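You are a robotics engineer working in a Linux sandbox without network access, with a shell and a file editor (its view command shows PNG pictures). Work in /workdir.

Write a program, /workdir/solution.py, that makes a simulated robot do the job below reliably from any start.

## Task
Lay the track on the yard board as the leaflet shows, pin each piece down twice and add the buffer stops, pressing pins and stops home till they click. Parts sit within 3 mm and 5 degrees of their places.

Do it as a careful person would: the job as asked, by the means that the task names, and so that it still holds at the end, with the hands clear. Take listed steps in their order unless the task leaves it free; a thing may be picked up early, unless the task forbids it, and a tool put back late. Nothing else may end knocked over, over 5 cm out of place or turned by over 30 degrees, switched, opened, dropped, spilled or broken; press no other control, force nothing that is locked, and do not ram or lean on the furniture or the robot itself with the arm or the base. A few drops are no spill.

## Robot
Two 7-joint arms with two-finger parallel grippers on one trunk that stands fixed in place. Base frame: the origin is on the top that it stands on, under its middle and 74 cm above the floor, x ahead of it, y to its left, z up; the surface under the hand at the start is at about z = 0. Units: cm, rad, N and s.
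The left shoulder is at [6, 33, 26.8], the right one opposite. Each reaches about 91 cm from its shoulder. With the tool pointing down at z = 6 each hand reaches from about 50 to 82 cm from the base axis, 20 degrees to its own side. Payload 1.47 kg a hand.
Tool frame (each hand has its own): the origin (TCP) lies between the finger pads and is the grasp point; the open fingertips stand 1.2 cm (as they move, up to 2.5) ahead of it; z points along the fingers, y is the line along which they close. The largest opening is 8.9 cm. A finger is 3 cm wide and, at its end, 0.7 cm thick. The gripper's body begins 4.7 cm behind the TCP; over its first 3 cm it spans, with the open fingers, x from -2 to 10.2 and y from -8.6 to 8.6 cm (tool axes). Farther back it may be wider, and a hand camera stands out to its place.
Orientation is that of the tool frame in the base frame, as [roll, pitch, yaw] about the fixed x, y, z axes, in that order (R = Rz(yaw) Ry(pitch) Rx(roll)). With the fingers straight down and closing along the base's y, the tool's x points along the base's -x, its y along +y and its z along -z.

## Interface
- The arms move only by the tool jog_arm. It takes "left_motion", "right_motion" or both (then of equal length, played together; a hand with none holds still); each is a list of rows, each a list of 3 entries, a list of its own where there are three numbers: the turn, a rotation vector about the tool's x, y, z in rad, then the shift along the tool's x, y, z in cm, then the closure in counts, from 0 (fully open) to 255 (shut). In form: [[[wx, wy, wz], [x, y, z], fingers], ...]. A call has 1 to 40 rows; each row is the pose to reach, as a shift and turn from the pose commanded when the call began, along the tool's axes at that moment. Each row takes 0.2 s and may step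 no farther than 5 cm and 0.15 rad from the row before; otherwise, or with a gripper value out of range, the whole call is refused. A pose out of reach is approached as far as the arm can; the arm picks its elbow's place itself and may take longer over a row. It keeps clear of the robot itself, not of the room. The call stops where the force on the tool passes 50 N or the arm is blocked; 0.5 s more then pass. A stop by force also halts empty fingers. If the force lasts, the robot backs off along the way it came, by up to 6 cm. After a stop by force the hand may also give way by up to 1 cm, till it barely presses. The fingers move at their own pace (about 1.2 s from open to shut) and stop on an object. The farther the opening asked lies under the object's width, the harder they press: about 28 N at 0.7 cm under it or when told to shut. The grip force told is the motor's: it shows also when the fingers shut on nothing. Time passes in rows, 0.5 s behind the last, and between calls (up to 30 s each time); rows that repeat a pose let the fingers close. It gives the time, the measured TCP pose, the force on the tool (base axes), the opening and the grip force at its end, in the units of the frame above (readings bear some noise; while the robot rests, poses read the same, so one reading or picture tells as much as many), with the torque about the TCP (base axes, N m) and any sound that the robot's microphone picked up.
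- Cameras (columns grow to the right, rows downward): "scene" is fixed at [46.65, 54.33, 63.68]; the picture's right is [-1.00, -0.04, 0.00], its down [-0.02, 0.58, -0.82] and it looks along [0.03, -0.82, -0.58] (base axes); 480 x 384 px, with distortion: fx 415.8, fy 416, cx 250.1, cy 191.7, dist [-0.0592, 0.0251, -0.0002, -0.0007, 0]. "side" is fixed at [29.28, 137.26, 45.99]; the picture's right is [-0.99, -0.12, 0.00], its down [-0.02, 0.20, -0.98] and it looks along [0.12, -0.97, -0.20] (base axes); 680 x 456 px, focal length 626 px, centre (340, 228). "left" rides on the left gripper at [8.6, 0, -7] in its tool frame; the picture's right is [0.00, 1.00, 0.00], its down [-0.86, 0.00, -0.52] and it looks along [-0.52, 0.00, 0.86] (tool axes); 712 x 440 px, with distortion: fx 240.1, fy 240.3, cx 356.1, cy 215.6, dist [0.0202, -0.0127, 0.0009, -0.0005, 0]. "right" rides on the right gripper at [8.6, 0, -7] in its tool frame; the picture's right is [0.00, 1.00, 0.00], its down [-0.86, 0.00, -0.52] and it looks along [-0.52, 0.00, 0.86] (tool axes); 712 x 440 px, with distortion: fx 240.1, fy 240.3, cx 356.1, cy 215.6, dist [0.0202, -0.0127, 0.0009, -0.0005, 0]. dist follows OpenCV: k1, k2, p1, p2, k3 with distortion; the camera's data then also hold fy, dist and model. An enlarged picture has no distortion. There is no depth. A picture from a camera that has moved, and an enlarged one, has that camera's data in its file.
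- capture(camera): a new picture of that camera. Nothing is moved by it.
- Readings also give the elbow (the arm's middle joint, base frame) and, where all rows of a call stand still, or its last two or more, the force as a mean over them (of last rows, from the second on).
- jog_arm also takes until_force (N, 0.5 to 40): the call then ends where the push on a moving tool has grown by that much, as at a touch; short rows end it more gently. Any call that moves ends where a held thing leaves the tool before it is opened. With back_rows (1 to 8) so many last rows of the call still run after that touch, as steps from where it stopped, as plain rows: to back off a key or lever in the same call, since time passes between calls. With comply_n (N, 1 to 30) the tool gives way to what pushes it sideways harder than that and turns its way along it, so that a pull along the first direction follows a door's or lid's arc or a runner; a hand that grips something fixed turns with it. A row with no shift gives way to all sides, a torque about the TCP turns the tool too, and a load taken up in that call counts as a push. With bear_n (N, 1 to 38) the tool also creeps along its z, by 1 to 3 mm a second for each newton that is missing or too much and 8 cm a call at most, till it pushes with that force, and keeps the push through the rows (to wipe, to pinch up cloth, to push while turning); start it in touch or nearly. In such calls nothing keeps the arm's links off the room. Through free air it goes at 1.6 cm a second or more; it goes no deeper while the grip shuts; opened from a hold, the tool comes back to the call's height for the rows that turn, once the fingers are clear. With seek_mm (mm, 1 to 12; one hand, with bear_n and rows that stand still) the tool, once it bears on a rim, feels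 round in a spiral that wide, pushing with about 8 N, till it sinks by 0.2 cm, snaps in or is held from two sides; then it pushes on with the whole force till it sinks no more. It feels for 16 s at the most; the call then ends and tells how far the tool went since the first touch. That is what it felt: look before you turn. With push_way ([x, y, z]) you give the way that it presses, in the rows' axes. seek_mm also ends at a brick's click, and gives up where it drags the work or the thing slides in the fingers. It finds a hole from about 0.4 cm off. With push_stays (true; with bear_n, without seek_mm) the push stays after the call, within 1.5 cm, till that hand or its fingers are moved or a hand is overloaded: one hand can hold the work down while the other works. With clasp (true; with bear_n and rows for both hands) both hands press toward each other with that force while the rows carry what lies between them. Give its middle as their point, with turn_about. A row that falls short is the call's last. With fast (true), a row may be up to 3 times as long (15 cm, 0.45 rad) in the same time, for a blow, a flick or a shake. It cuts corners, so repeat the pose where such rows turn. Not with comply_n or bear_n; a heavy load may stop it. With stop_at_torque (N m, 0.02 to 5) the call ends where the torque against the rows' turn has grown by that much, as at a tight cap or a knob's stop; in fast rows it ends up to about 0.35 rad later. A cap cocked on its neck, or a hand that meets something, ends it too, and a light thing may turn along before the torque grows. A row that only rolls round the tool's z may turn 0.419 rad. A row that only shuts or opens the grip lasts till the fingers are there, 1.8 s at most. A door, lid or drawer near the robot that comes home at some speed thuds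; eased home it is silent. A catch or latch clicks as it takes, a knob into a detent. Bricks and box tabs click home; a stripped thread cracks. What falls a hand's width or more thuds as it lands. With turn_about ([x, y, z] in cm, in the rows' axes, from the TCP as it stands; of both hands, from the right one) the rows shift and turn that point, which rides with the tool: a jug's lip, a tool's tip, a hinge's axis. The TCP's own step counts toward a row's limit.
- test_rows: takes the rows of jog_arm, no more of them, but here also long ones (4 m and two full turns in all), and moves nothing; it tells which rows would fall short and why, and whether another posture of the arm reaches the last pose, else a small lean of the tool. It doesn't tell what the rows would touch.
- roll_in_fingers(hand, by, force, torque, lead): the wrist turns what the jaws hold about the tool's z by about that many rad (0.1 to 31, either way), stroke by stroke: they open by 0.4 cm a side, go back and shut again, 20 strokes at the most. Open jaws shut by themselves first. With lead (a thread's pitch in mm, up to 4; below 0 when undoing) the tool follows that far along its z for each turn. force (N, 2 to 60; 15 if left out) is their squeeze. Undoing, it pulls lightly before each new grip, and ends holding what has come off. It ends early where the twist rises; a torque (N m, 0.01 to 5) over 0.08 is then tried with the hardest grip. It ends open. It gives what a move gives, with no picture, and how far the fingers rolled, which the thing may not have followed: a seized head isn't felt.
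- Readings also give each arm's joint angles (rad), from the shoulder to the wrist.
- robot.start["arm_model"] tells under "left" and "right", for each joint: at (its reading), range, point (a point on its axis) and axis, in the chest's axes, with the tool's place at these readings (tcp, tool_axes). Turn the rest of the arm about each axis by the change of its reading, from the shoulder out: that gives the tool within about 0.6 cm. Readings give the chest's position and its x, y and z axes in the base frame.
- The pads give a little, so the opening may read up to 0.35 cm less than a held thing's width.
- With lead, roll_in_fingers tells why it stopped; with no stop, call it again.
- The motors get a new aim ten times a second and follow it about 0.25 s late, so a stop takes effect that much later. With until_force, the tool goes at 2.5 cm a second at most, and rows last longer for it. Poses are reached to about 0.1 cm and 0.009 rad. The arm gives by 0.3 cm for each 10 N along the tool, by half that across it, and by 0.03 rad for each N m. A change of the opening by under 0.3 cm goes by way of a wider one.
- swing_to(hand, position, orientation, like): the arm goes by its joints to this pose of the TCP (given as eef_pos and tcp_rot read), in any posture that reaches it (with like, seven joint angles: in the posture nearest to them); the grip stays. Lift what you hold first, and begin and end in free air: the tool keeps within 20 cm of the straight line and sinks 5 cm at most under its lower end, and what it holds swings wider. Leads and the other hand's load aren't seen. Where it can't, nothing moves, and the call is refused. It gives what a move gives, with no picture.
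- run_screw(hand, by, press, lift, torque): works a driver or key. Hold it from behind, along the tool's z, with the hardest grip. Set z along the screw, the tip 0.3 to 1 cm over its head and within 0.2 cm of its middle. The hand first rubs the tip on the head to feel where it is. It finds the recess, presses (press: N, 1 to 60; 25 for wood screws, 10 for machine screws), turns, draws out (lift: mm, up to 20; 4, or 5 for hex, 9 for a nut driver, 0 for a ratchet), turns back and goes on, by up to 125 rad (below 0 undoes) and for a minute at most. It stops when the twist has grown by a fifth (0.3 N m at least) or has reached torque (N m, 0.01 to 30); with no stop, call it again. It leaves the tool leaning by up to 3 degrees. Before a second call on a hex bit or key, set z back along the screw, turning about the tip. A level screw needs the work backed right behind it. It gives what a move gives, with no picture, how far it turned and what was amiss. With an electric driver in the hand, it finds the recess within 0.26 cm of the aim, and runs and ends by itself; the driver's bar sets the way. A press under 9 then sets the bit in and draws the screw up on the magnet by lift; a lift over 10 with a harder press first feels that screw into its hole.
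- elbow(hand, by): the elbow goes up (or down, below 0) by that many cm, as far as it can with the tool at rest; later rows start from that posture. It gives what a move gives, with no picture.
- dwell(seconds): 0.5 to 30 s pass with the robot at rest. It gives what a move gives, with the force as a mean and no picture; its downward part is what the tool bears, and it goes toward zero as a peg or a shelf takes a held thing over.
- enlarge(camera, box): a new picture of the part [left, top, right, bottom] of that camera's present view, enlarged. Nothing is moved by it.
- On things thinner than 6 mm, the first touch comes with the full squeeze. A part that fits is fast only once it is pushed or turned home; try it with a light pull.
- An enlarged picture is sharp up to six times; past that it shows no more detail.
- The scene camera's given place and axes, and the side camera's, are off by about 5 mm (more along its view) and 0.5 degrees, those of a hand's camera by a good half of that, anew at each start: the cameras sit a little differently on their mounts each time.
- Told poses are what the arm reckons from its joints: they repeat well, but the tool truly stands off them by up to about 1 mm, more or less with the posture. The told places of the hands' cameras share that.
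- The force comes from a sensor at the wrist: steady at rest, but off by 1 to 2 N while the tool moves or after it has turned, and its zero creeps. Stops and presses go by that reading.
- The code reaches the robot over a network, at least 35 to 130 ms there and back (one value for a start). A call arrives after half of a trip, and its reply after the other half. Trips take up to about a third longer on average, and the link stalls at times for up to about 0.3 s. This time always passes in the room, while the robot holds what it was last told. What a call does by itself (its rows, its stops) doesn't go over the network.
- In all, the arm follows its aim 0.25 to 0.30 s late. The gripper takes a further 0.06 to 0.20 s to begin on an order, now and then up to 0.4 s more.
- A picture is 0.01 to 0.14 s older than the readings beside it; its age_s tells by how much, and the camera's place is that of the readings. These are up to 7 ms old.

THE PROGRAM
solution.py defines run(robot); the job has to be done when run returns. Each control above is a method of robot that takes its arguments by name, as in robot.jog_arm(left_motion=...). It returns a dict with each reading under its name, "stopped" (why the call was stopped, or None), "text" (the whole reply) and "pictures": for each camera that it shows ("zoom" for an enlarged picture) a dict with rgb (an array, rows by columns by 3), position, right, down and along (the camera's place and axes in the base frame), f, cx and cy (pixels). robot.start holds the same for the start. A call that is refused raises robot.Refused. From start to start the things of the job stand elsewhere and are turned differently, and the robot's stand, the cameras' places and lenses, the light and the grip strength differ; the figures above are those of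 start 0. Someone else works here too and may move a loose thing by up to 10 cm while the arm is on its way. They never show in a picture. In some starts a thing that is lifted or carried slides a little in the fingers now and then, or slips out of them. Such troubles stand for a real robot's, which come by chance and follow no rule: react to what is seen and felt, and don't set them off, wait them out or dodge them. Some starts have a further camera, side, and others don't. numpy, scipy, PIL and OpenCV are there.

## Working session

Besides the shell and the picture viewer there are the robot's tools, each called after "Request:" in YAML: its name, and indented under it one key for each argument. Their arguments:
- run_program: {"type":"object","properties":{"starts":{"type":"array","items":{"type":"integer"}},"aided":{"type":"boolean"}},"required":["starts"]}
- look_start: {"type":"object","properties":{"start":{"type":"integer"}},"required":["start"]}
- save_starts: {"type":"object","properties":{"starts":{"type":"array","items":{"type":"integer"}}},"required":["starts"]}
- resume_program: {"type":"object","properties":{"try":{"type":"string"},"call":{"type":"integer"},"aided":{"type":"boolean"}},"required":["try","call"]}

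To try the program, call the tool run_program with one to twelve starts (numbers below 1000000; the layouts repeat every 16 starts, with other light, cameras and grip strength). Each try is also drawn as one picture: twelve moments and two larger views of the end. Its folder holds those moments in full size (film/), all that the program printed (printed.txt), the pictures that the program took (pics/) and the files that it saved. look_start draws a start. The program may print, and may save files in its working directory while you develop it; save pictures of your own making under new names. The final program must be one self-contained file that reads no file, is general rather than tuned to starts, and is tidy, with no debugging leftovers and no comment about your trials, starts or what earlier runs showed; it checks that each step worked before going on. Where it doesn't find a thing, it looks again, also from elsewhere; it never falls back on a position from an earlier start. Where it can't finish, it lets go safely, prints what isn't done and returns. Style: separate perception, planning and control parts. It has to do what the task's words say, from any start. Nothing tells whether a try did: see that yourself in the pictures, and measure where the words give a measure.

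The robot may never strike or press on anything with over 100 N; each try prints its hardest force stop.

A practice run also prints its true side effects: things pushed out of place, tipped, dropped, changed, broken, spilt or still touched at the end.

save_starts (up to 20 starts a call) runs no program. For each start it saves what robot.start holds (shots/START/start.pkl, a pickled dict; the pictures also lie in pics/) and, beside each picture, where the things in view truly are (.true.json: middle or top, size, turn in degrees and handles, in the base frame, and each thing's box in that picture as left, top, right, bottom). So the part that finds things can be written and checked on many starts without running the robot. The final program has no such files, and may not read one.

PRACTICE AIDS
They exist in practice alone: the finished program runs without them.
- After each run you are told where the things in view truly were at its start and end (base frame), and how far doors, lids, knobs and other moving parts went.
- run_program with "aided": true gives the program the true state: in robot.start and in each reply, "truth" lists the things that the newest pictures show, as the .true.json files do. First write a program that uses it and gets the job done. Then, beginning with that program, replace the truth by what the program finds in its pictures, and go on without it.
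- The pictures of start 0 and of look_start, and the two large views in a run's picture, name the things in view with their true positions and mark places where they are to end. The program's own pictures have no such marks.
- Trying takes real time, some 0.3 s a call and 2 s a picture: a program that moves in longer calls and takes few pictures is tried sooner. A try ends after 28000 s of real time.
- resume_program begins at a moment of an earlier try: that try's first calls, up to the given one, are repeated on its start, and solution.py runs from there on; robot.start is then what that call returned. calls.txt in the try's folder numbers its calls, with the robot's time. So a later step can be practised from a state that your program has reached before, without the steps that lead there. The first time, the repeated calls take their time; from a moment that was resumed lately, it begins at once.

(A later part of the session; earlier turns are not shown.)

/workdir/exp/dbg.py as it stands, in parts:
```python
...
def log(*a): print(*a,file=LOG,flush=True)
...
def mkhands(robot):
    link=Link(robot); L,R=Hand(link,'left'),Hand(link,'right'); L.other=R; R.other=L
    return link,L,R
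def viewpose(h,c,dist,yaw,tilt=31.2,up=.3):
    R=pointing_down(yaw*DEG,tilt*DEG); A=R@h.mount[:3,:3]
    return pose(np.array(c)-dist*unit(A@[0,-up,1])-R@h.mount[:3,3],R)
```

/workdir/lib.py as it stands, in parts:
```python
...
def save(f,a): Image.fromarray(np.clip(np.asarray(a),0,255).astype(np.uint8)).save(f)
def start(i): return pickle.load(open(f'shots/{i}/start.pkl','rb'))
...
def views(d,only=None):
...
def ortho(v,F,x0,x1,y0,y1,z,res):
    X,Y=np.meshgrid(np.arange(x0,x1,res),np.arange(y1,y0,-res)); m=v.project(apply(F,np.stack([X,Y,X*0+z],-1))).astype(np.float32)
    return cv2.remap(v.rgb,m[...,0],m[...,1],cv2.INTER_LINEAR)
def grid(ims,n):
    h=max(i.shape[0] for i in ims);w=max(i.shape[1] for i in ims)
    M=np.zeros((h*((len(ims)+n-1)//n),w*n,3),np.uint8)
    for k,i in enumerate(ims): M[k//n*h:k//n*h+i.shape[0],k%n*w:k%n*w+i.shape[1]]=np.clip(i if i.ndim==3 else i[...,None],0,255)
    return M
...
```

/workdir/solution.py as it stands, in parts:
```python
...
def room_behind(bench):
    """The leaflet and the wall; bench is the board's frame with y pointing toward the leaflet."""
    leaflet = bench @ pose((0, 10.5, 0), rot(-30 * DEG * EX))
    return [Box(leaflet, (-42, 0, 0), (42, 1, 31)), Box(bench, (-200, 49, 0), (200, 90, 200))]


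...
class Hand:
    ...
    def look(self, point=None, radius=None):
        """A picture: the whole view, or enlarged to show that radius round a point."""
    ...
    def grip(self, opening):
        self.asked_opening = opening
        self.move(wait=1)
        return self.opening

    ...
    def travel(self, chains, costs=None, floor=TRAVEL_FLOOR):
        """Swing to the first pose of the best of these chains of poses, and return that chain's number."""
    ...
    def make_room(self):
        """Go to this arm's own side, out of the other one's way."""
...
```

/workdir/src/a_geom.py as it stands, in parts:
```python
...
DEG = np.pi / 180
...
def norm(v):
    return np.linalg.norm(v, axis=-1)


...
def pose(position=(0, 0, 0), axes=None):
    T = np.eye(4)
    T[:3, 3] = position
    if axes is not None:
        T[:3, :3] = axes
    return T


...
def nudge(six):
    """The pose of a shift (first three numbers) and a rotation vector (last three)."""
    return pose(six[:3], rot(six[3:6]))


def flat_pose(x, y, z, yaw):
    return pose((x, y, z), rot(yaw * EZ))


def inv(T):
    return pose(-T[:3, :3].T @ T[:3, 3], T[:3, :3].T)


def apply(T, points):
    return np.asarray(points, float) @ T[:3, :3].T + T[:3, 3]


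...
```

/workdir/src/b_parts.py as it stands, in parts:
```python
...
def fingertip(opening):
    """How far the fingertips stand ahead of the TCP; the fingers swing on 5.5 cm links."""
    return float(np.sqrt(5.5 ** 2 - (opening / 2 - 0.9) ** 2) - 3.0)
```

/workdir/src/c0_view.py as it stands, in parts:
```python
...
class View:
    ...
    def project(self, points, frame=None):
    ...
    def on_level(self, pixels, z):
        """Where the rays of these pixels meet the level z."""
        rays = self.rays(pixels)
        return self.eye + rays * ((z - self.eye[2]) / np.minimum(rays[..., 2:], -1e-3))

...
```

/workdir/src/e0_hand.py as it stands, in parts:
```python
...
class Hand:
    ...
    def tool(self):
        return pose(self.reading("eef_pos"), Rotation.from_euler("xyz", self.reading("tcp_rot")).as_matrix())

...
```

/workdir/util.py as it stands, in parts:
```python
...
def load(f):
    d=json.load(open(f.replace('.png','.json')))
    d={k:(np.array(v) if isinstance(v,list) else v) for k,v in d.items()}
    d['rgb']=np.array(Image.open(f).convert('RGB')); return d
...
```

View /workdir/v/a.png

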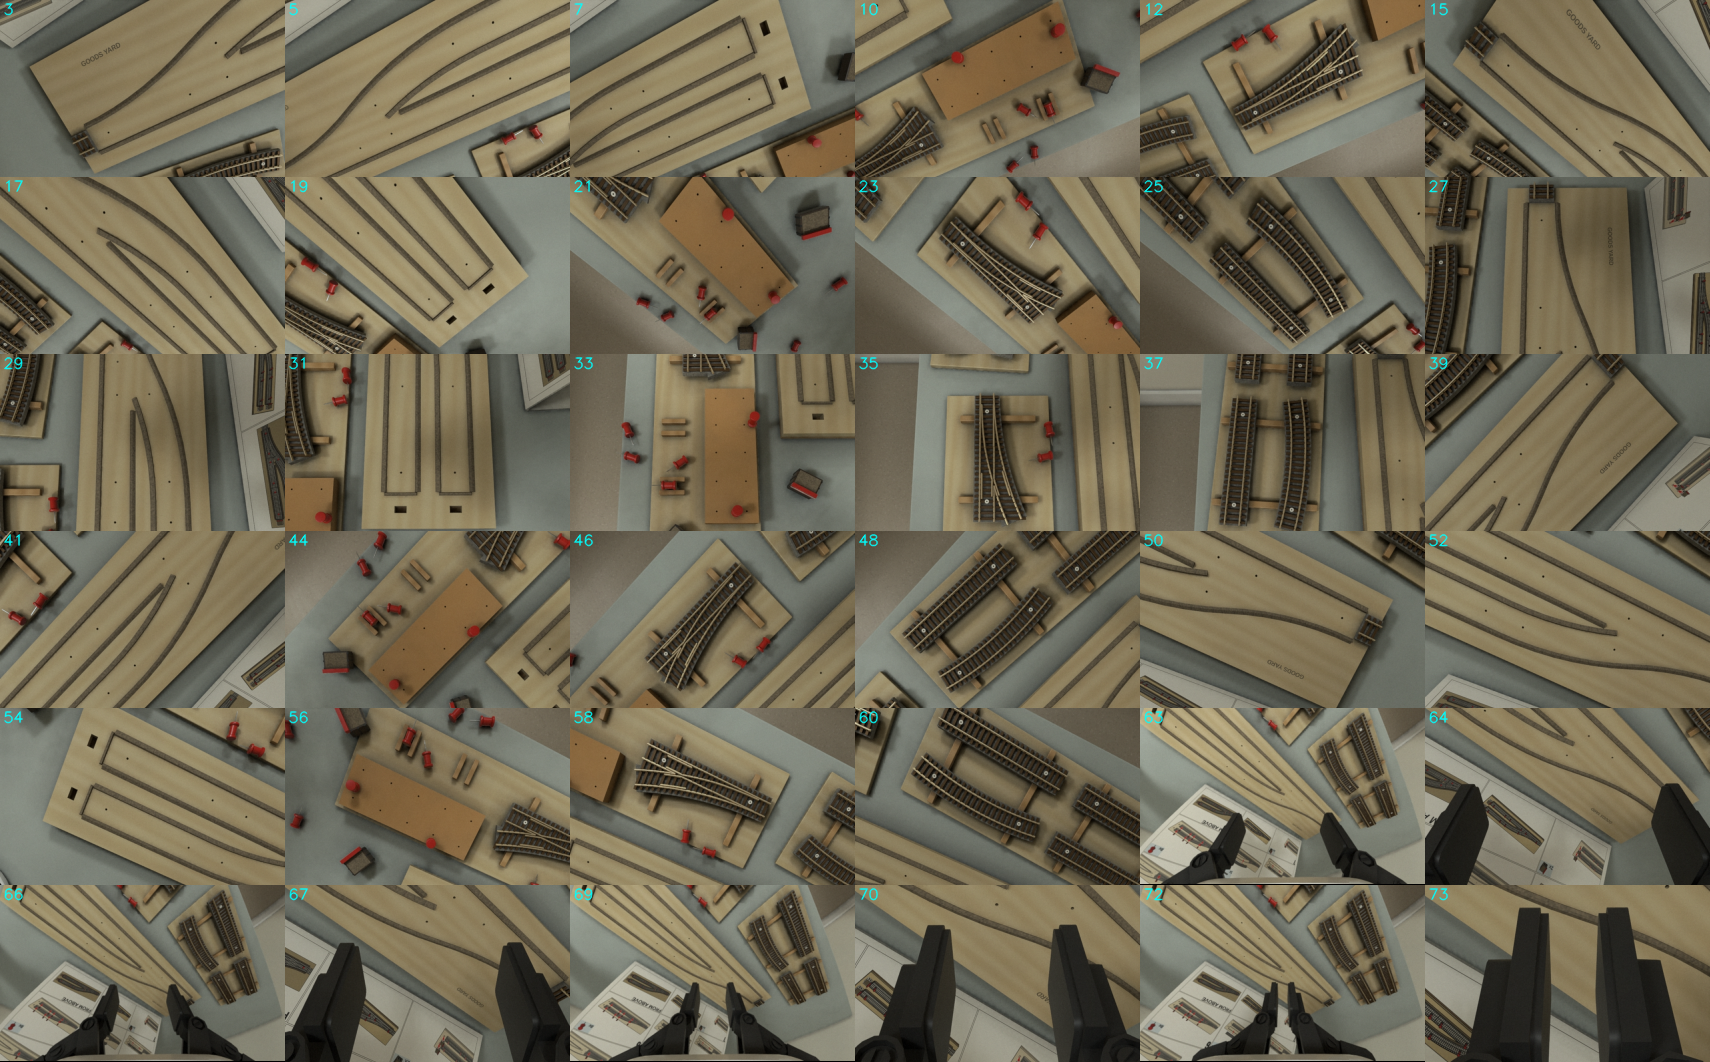

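```bash
cd /workdir; cat > exp/ba.py <<'E'
from lib import *
B=flat_pose(47.4,-41.7,0,135*DEG)
NOM=pose([8.6,0,-7],np.array([[0,1,0],[-.8556,0,-.5177],[-.5177,0,.8556]]).T)
def spots(v):
    g=v.rgb.mean(2); bg=cv2.medianBlur(g.astype(np.uint8),15).astype(np.float32); d=1-g/np.maximum(bg,1)
    n,lab,st,ce=cv2.connectedComponentsWithStats((d>.35).astype(np.uint8)); out=[]
    for k in range(1,n):
        x,y=np.round(ce[k]).astype(int)
        if 5<=st[k,4]<=40 and st[k,2]<9 and st[k,3]<9 and 9<x<700 and 9<y<430:
            p=d[y-8:y+9,x-8:x+9]; yy,xx=np.mgrid[-8:9,-8:9]; r=np.hypot(xx,yy)
            if np.abs(p[r>6]).max()>.15: continue
            w=np.clip(p-.1,0,1)*(r<6); out.append([x+(w*xx).sum()/w.sum(),y+(w*yy).sum()/w.sum()])
    return np.array(out).reshape(-1,2)
R={}
for d in ('runs/007_start12','runs/007_start9'):
    V=[v for v in views(d).values() if v.n<62]; obs=[];P=[]
    for v in V:
        s=spots(v)
        if not len(s): continue
        for px,p in zip(s,apply(inv(B),v.on_level(s,3.2))):
            if abs(p[0])<28 and abs(p[1])<7:
                k=[i for i,q in enumerate(P) if norm(q-p)<1.3]
                if not k: P.append(p);k=[len(P)-1]
                obs.append((v,k[0],px))
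    P=np.array(P)
    for mode in ('tool','told'):
        def res(x):
            Q=apply(B,x[6:].reshape(-1,3)); C=nudge(x[:6])
            return np.concatenate([v.project(Q[k],(v.told if mode=='told' else v.tool@NOM)@C)-px for v,k,px in obs])
        r=least_squares(res,np.r_[np.zeros(6),P.ravel()]); Q=r.x[6:].reshape(-1,3)
        print(d,mode,len(obs),'rms px',r.fun.std(),r.x[:3],r.x[3:6]/DEG,'z',Q[:,2].mean())
    print(Q[np.lexsort((Q[:,0],Q[:,1]>-2))].T); R[d]=r.x[:6]
    print([(v.n,(v.told[:3,3]-(v.tool@NOM)[:3,3]).round(2).tolist()) for v in V][::2])
pickle.dump(R,open('exp/corr.pkl','wb'))
E
PYTHONPATH=. python3 exp/ba.py
```

```text
Traceback (most recent call last):
  File "/workdir/exp/ba.py", line 1, in <module>
    from lib import *
  File "/workdir/lib.py", line 3, in <module>
    for _f in sorted(glob.glob('/workdir/src/*.py')): exec(compile(open(_f).read(),_f,'exec'))
                                                      ~~~~^^^^^^^^^^^^^^^^^^^^^^^^^^^^^^^^^^^^
  File "/workdir/src/a_geom.py", line 6, in <module>
    import cv2
ModuleNotFoundError: No module named 'cv2'
```

```bash
cd /workdir; python3 - < exp/ba.py
```

```text
runs/007_start12 tool 91 rms px 0.5115038800205828 [-0.022 -0.143  0.351] [-0.104  0.11   0.185] z 2.0678490223868136
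runs/007_start12 told 91 rms px 0.308656473805987 [-0.093 -0.084  0.363] [-0.078  0.217  0.205] z 2.111645580676294
[[-23.639 -11.818  -6.89    4.927   9.853  21.663  -6.983   4.898   9.878  21.679]
 [ -3.415  -3.412  -3.416  -3.416  -3.415  -3.429   0.813   3.175   3.252   3.251]
 [  2.084   2.098   2.09    2.11    2.127   2.089   2.079   2.12    2.141   2.178]]
[(3, [-0.07, 0.1, -0.03]), (7, [-0.07, 0.1, 0.03]), (12, [-0.09, 0.06, 0.01]), (17, [-0.04, 0.06, 0.03]), (21, [-0.04, 0.03, -0.02]), (25, [-0.08, 0.08, -0.04]), (29, [-0.05, 0.08, 0.02]), (33, [-0.03, 0.08, 0.05]), (37, [-0.04, 0.05, -0.03]), (41, [-0.02, 0.07, -0.02]), (46, [-0.01, 0.1, 0.02]), (50, [-0.03, 0.1, 0.01]), (54, [-0.02, 0.12, 0.02]), (58, [-0.06, 0.12, 0.03])]
runs/007_start9 tool 92 rms px 0.34408507626097967 [ 0.068 -0.251 -0.347] [ 0.055 -0.092 -0.119] z 1.9286569846300436
runs/007_start9 told 92 rms px 0.39891811570434804 [ 0.103 -0.217 -0.337] [ 0.021 -0.143 -0.063] z 3.856940001178322
[[-23.658 -19.425 -11.842 -11.823  -6.914  -6.897   4.77    4.916   9.734   9.836  21.646  25.16   -7.009  -6.992   4.873   9.853  21.667  26.327]
 [ -3.332  -6.136  -3.316  -3.297  -3.309  -3.31   -3.287  -3.279  -3.289  -3.277  -3.292  -5.696   0.912   0.919   3.295   3.376   3.387   0.757]
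 [  2.168   7.306   2.108   2.137   2.113   2.14    2.017   2.164   2.009   2.161   2.089   6.734   2.068   2.153   2.145   2.15    2.095  23.667]]
[(3, [-0.08, 0.03, 0.01]), (7, [-0.13, 0.01, 0.04]), (12, [-0.13, 0.01, 0.02]), (17, [-0.05, -0.0, 0.01]), (21, [-0.09, -0.03, -0.01]), (25, [-0.08, 0.02, 0.0]), (29, [-0.07, -0.01, 0.02]), (33, [-0.06, 0.0, 0.07]), (37, [-0.12, 0.01, 0.0]), (41, [-0.04, 0.03, 0.03]), (46, [-0.07, 0.02, -0.01]), (50, [-0.1, 0.05, 0.06]), (54, [-0.11, 0.03, 0.01]), (58, [-0.04, 0.05, 0.02])]
```

```bash
cd /workdir; sed -i "s/v.on_level(s,3.2)/v.on_level(s,2.1)/; s/for mode in ('tool','told')/for mode in ('tool',)/; s/and abs(p\[1\])<7/and abs(p[1])<4 and p[0]<24/; /v.told\[:3,3\]-/d" exp/ba.py; python3 - < exp/ba.py; python3 - <<'E'
from lib import *
B=flat_pose(47.4,-41.7,0,135*DEG)
NOM=pose([8.6,0,-7],np.array([[0,1,0],[-.8556,0,-.5177],[-.5177,0,.8556]]).T)
d='runs/007_start12'; C=nudge(pickle.load(open('exp/corr.pkl','rb'))[d])
V=[v for v in views(d).values() if v.n<62]
for v in V: v.frame=v.tool@NOM@C
def mos(x0,x1,y0,y1,z,res):
    S=0;W=0
    for v in V:
        o=ortho(v,B,x0,x1,y0,y1,z,res); X,Y=np.meshgrid(np.arange(x0,x1,res),np.arange(y1,y0,-res)); e=apply(inv(B),v.eye)
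        w=cv2.erode((o.sum(2)>0).astype(np.uint8),np.ones((5,5)))*np.exp(-((X-e[0])**2+(Y-e[1])**2)/60); S=S+o*w[...,None]; W=W+w
    im=np.ascontiguousarray(np.clip(1.3*S/np.maximum(W,1e-20)[...,None],0,255).astype(np.uint8))
    for x in range(int(x0),int(x1)):
        for y in range(int(y0),int(y1)+1):
            p=(int(round((x-x0)/res)),int(round((y1-y)/res))); cv2.circle(im,p,1 if x%5 or y%5 else 2,(0,255,255) if x%5 and y%5 else (0,0,255),-1)
            if x%5==0 and y%5==0: cv2.putText(im,f'{x},{y}',(p[0]+2,p[1]-3),0,.35,(255,255,255),1,cv2.LINE_AA)
    return im
save('v/a.png',grid([mos(-30,30,-9,9,2.1,1/30),mos(-22,44,-28,-9,1.5,1/27.3)],1))
E
```

```text
runs/007_start12 tool 91 rms px 0.511503880063168 [-0.022 -0.143  0.351] [-0.104  0.11   0.185] z 2.0678489985468325
[[-23.741 -11.903  -6.98    4.812   9.744  21.561  -7.077   4.78    9.768  21.599]
 [ -3.38   -3.365  -3.353  -3.347  -3.346  -3.357   0.885   3.257   3.328   3.327]
 [  1.967   2.044   2.077   2.066   2.067   2.06    2.126   2.103   2.068   2.1  ]]
runs/007_start9 tool 92 rms px 0.37838155471428375 [ 0.058 -0.24  -0.358] [ 0.07  -0.073 -0.112] z 2.124503106427043
[[-23.719 -11.906  -6.975   4.849   9.773  21.591  -7.069   4.808   9.794  21.603]
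 [ -3.443  -3.41   -3.408  -3.392  -3.394  -3.397   0.821   3.195   3.271   3.267]
 [  2.126   2.114   2.109   2.144   2.132   2.118   2.1     2.119   2.138   2.145]]
```

View /workdir/v/a.png

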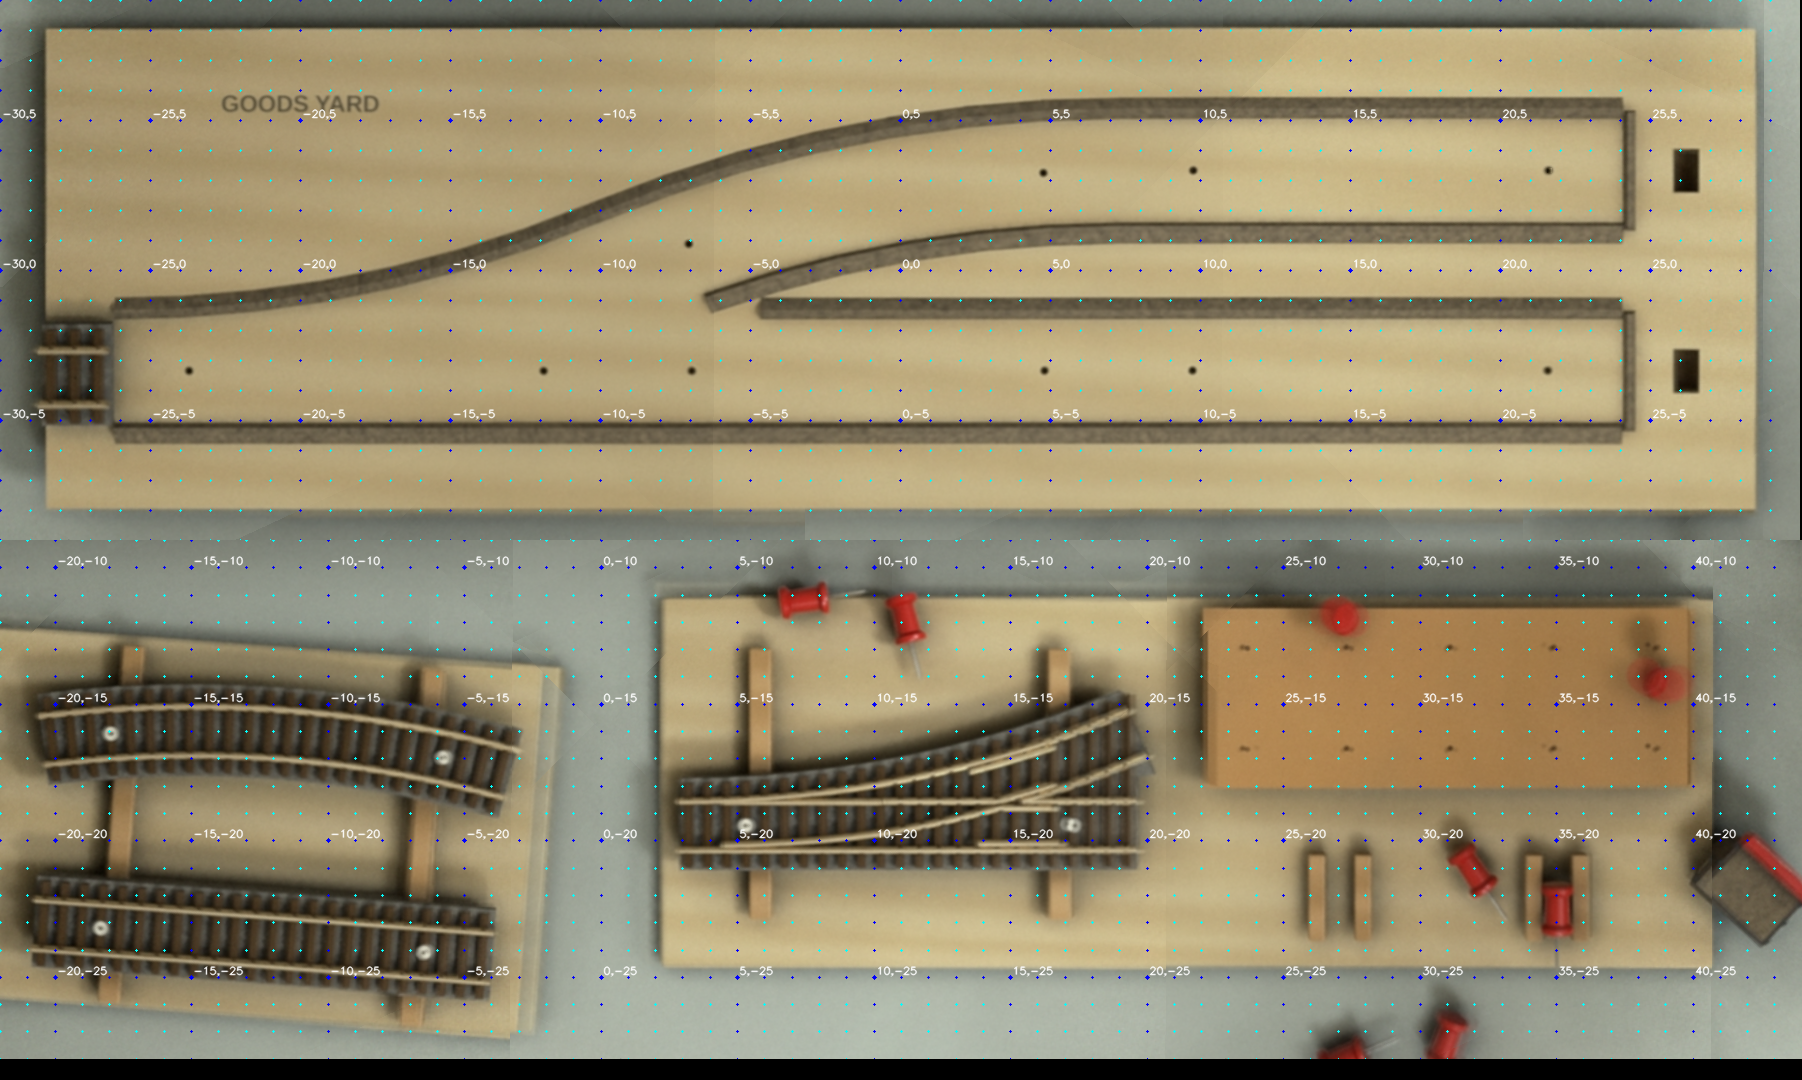

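```bash
cd /workdir; python3 - <<'E'
from lib import *
NOM=pose([8.6,0,-7],np.array([[0,1,0],[-.8556,0,-.5177],[-.5177,0,.8556]]).T)
ims=[]
for d in ('runs/007_start12','runs/007_start9'):
  C=nudge(pickle.load(open('exp/corr.pkl','rb'))[d])
  for v in views(d,(64,73)).values():
    v.frame=NOM@C
    im=(255*(v.rgb/255)**.5).astype(np.uint8); w=v.opening; z=fingertip(w); print(w,z)
    for s in(-1,1):
        for P in ([[-1.5,w/2,z-3.7],[-1.5,w/2,z],[1.5,w/2,z],[1.5,w/2,z-3.7]],[[1.5,w/2,z],[1.5,w/2+.7,z],[1.5,w/2+.7,z-1],[1.5,w/2+1.3,z-1]]):
            cv2.polylines(im,[np.round(v.project(np.array(P)*[1,s,1])*16).astype(np.int32)],False,(0,255,0),1,cv2.LINE_AA,4)
    ims.append(im)
save('v/a.png',grid(ims,2))
E
```

```text
8.87 1.2135228728464265
1.19 2.491536670186224
8.88 1.2093229859444135
1.2 2.491812087098392
```

View /workdir/v/a.png

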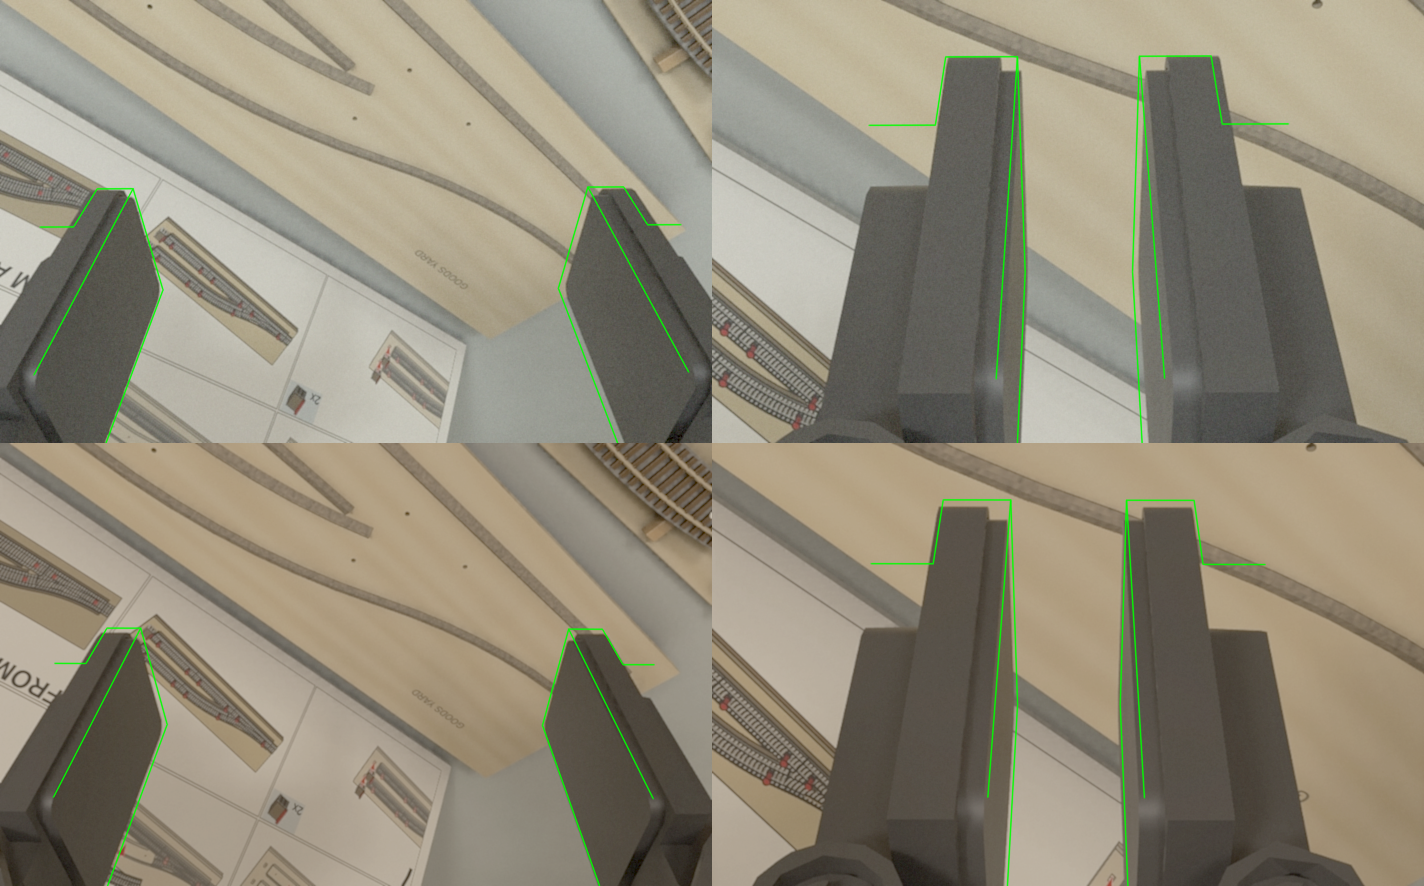

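```bash
cd /workdir; cat > exp/e4.py <<'E'
def run(robot):
    link,L,R=mkhands(robot)
    t=[t for t in robot.start['truth'] if t['name']=='yard board'][0]
    B=flat_pose(*t['centre'][:2],0,135*DEG)
    for h in (L,R): h.planner.room+=room_behind(B)
    def fing(h):
        for w in (2.0,8.9):
            h.grip(w); h.look(apply(h.tool,[0,0,1.5]),1.8+w*.35)
    def shot(h,c,dist,opts,radius,up=.38):
        try: h.travel([[viewpose(h,c,dist,yaw,tilt,up)] for yaw,tilt,_ in opts],[o[2] for o in opts])
        except Trouble as e: log('skip',c,e); return
        h.look(c,radius)
    L.make_room()
    opts=[(y+dy,10+dt,abs(dy)/20+abs(dt)/15) for y in (45,225) for dy in (0,-20,20,-40,40) for dt in (0,-15,15)]
    for u in (-30,-5,20,42):
        shot(R,apply(B,[u,-12,1]),36,opts,19.5)
    for u,y in ((14,135),(-13,-45)):
        shot(R,apply(B,[u,0,2]),30,[(y+dy,10,abs(dy)/20) for dy in (0,-30,30,60,-60)],15)
    fing(R)
    P=[np.array(t['centre']) for t in robot.start['truth'] if t['name']=='push pin']
    first=True
    for p in sorted(P,key=lambda p:-norm(p[:2]-[6,33])):
        h=L if norm(p[:2]-[6,33])<66 else R
        shot(h,p,21,[(y,t,abs(t)/10) for y in range(0,360,45) for t in(0,15,-15)],4,.2)
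        if h is L and first: fing(L); first=False
E
cat > build.sh <<'E'
cat src/*.py exp/dbg.py "$@" > solution.py; python3 -c "import ast;ast.parse(open('solution.py').read())"; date
E
sh build.sh exp/e4.py
```

```text
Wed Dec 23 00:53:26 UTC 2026
```

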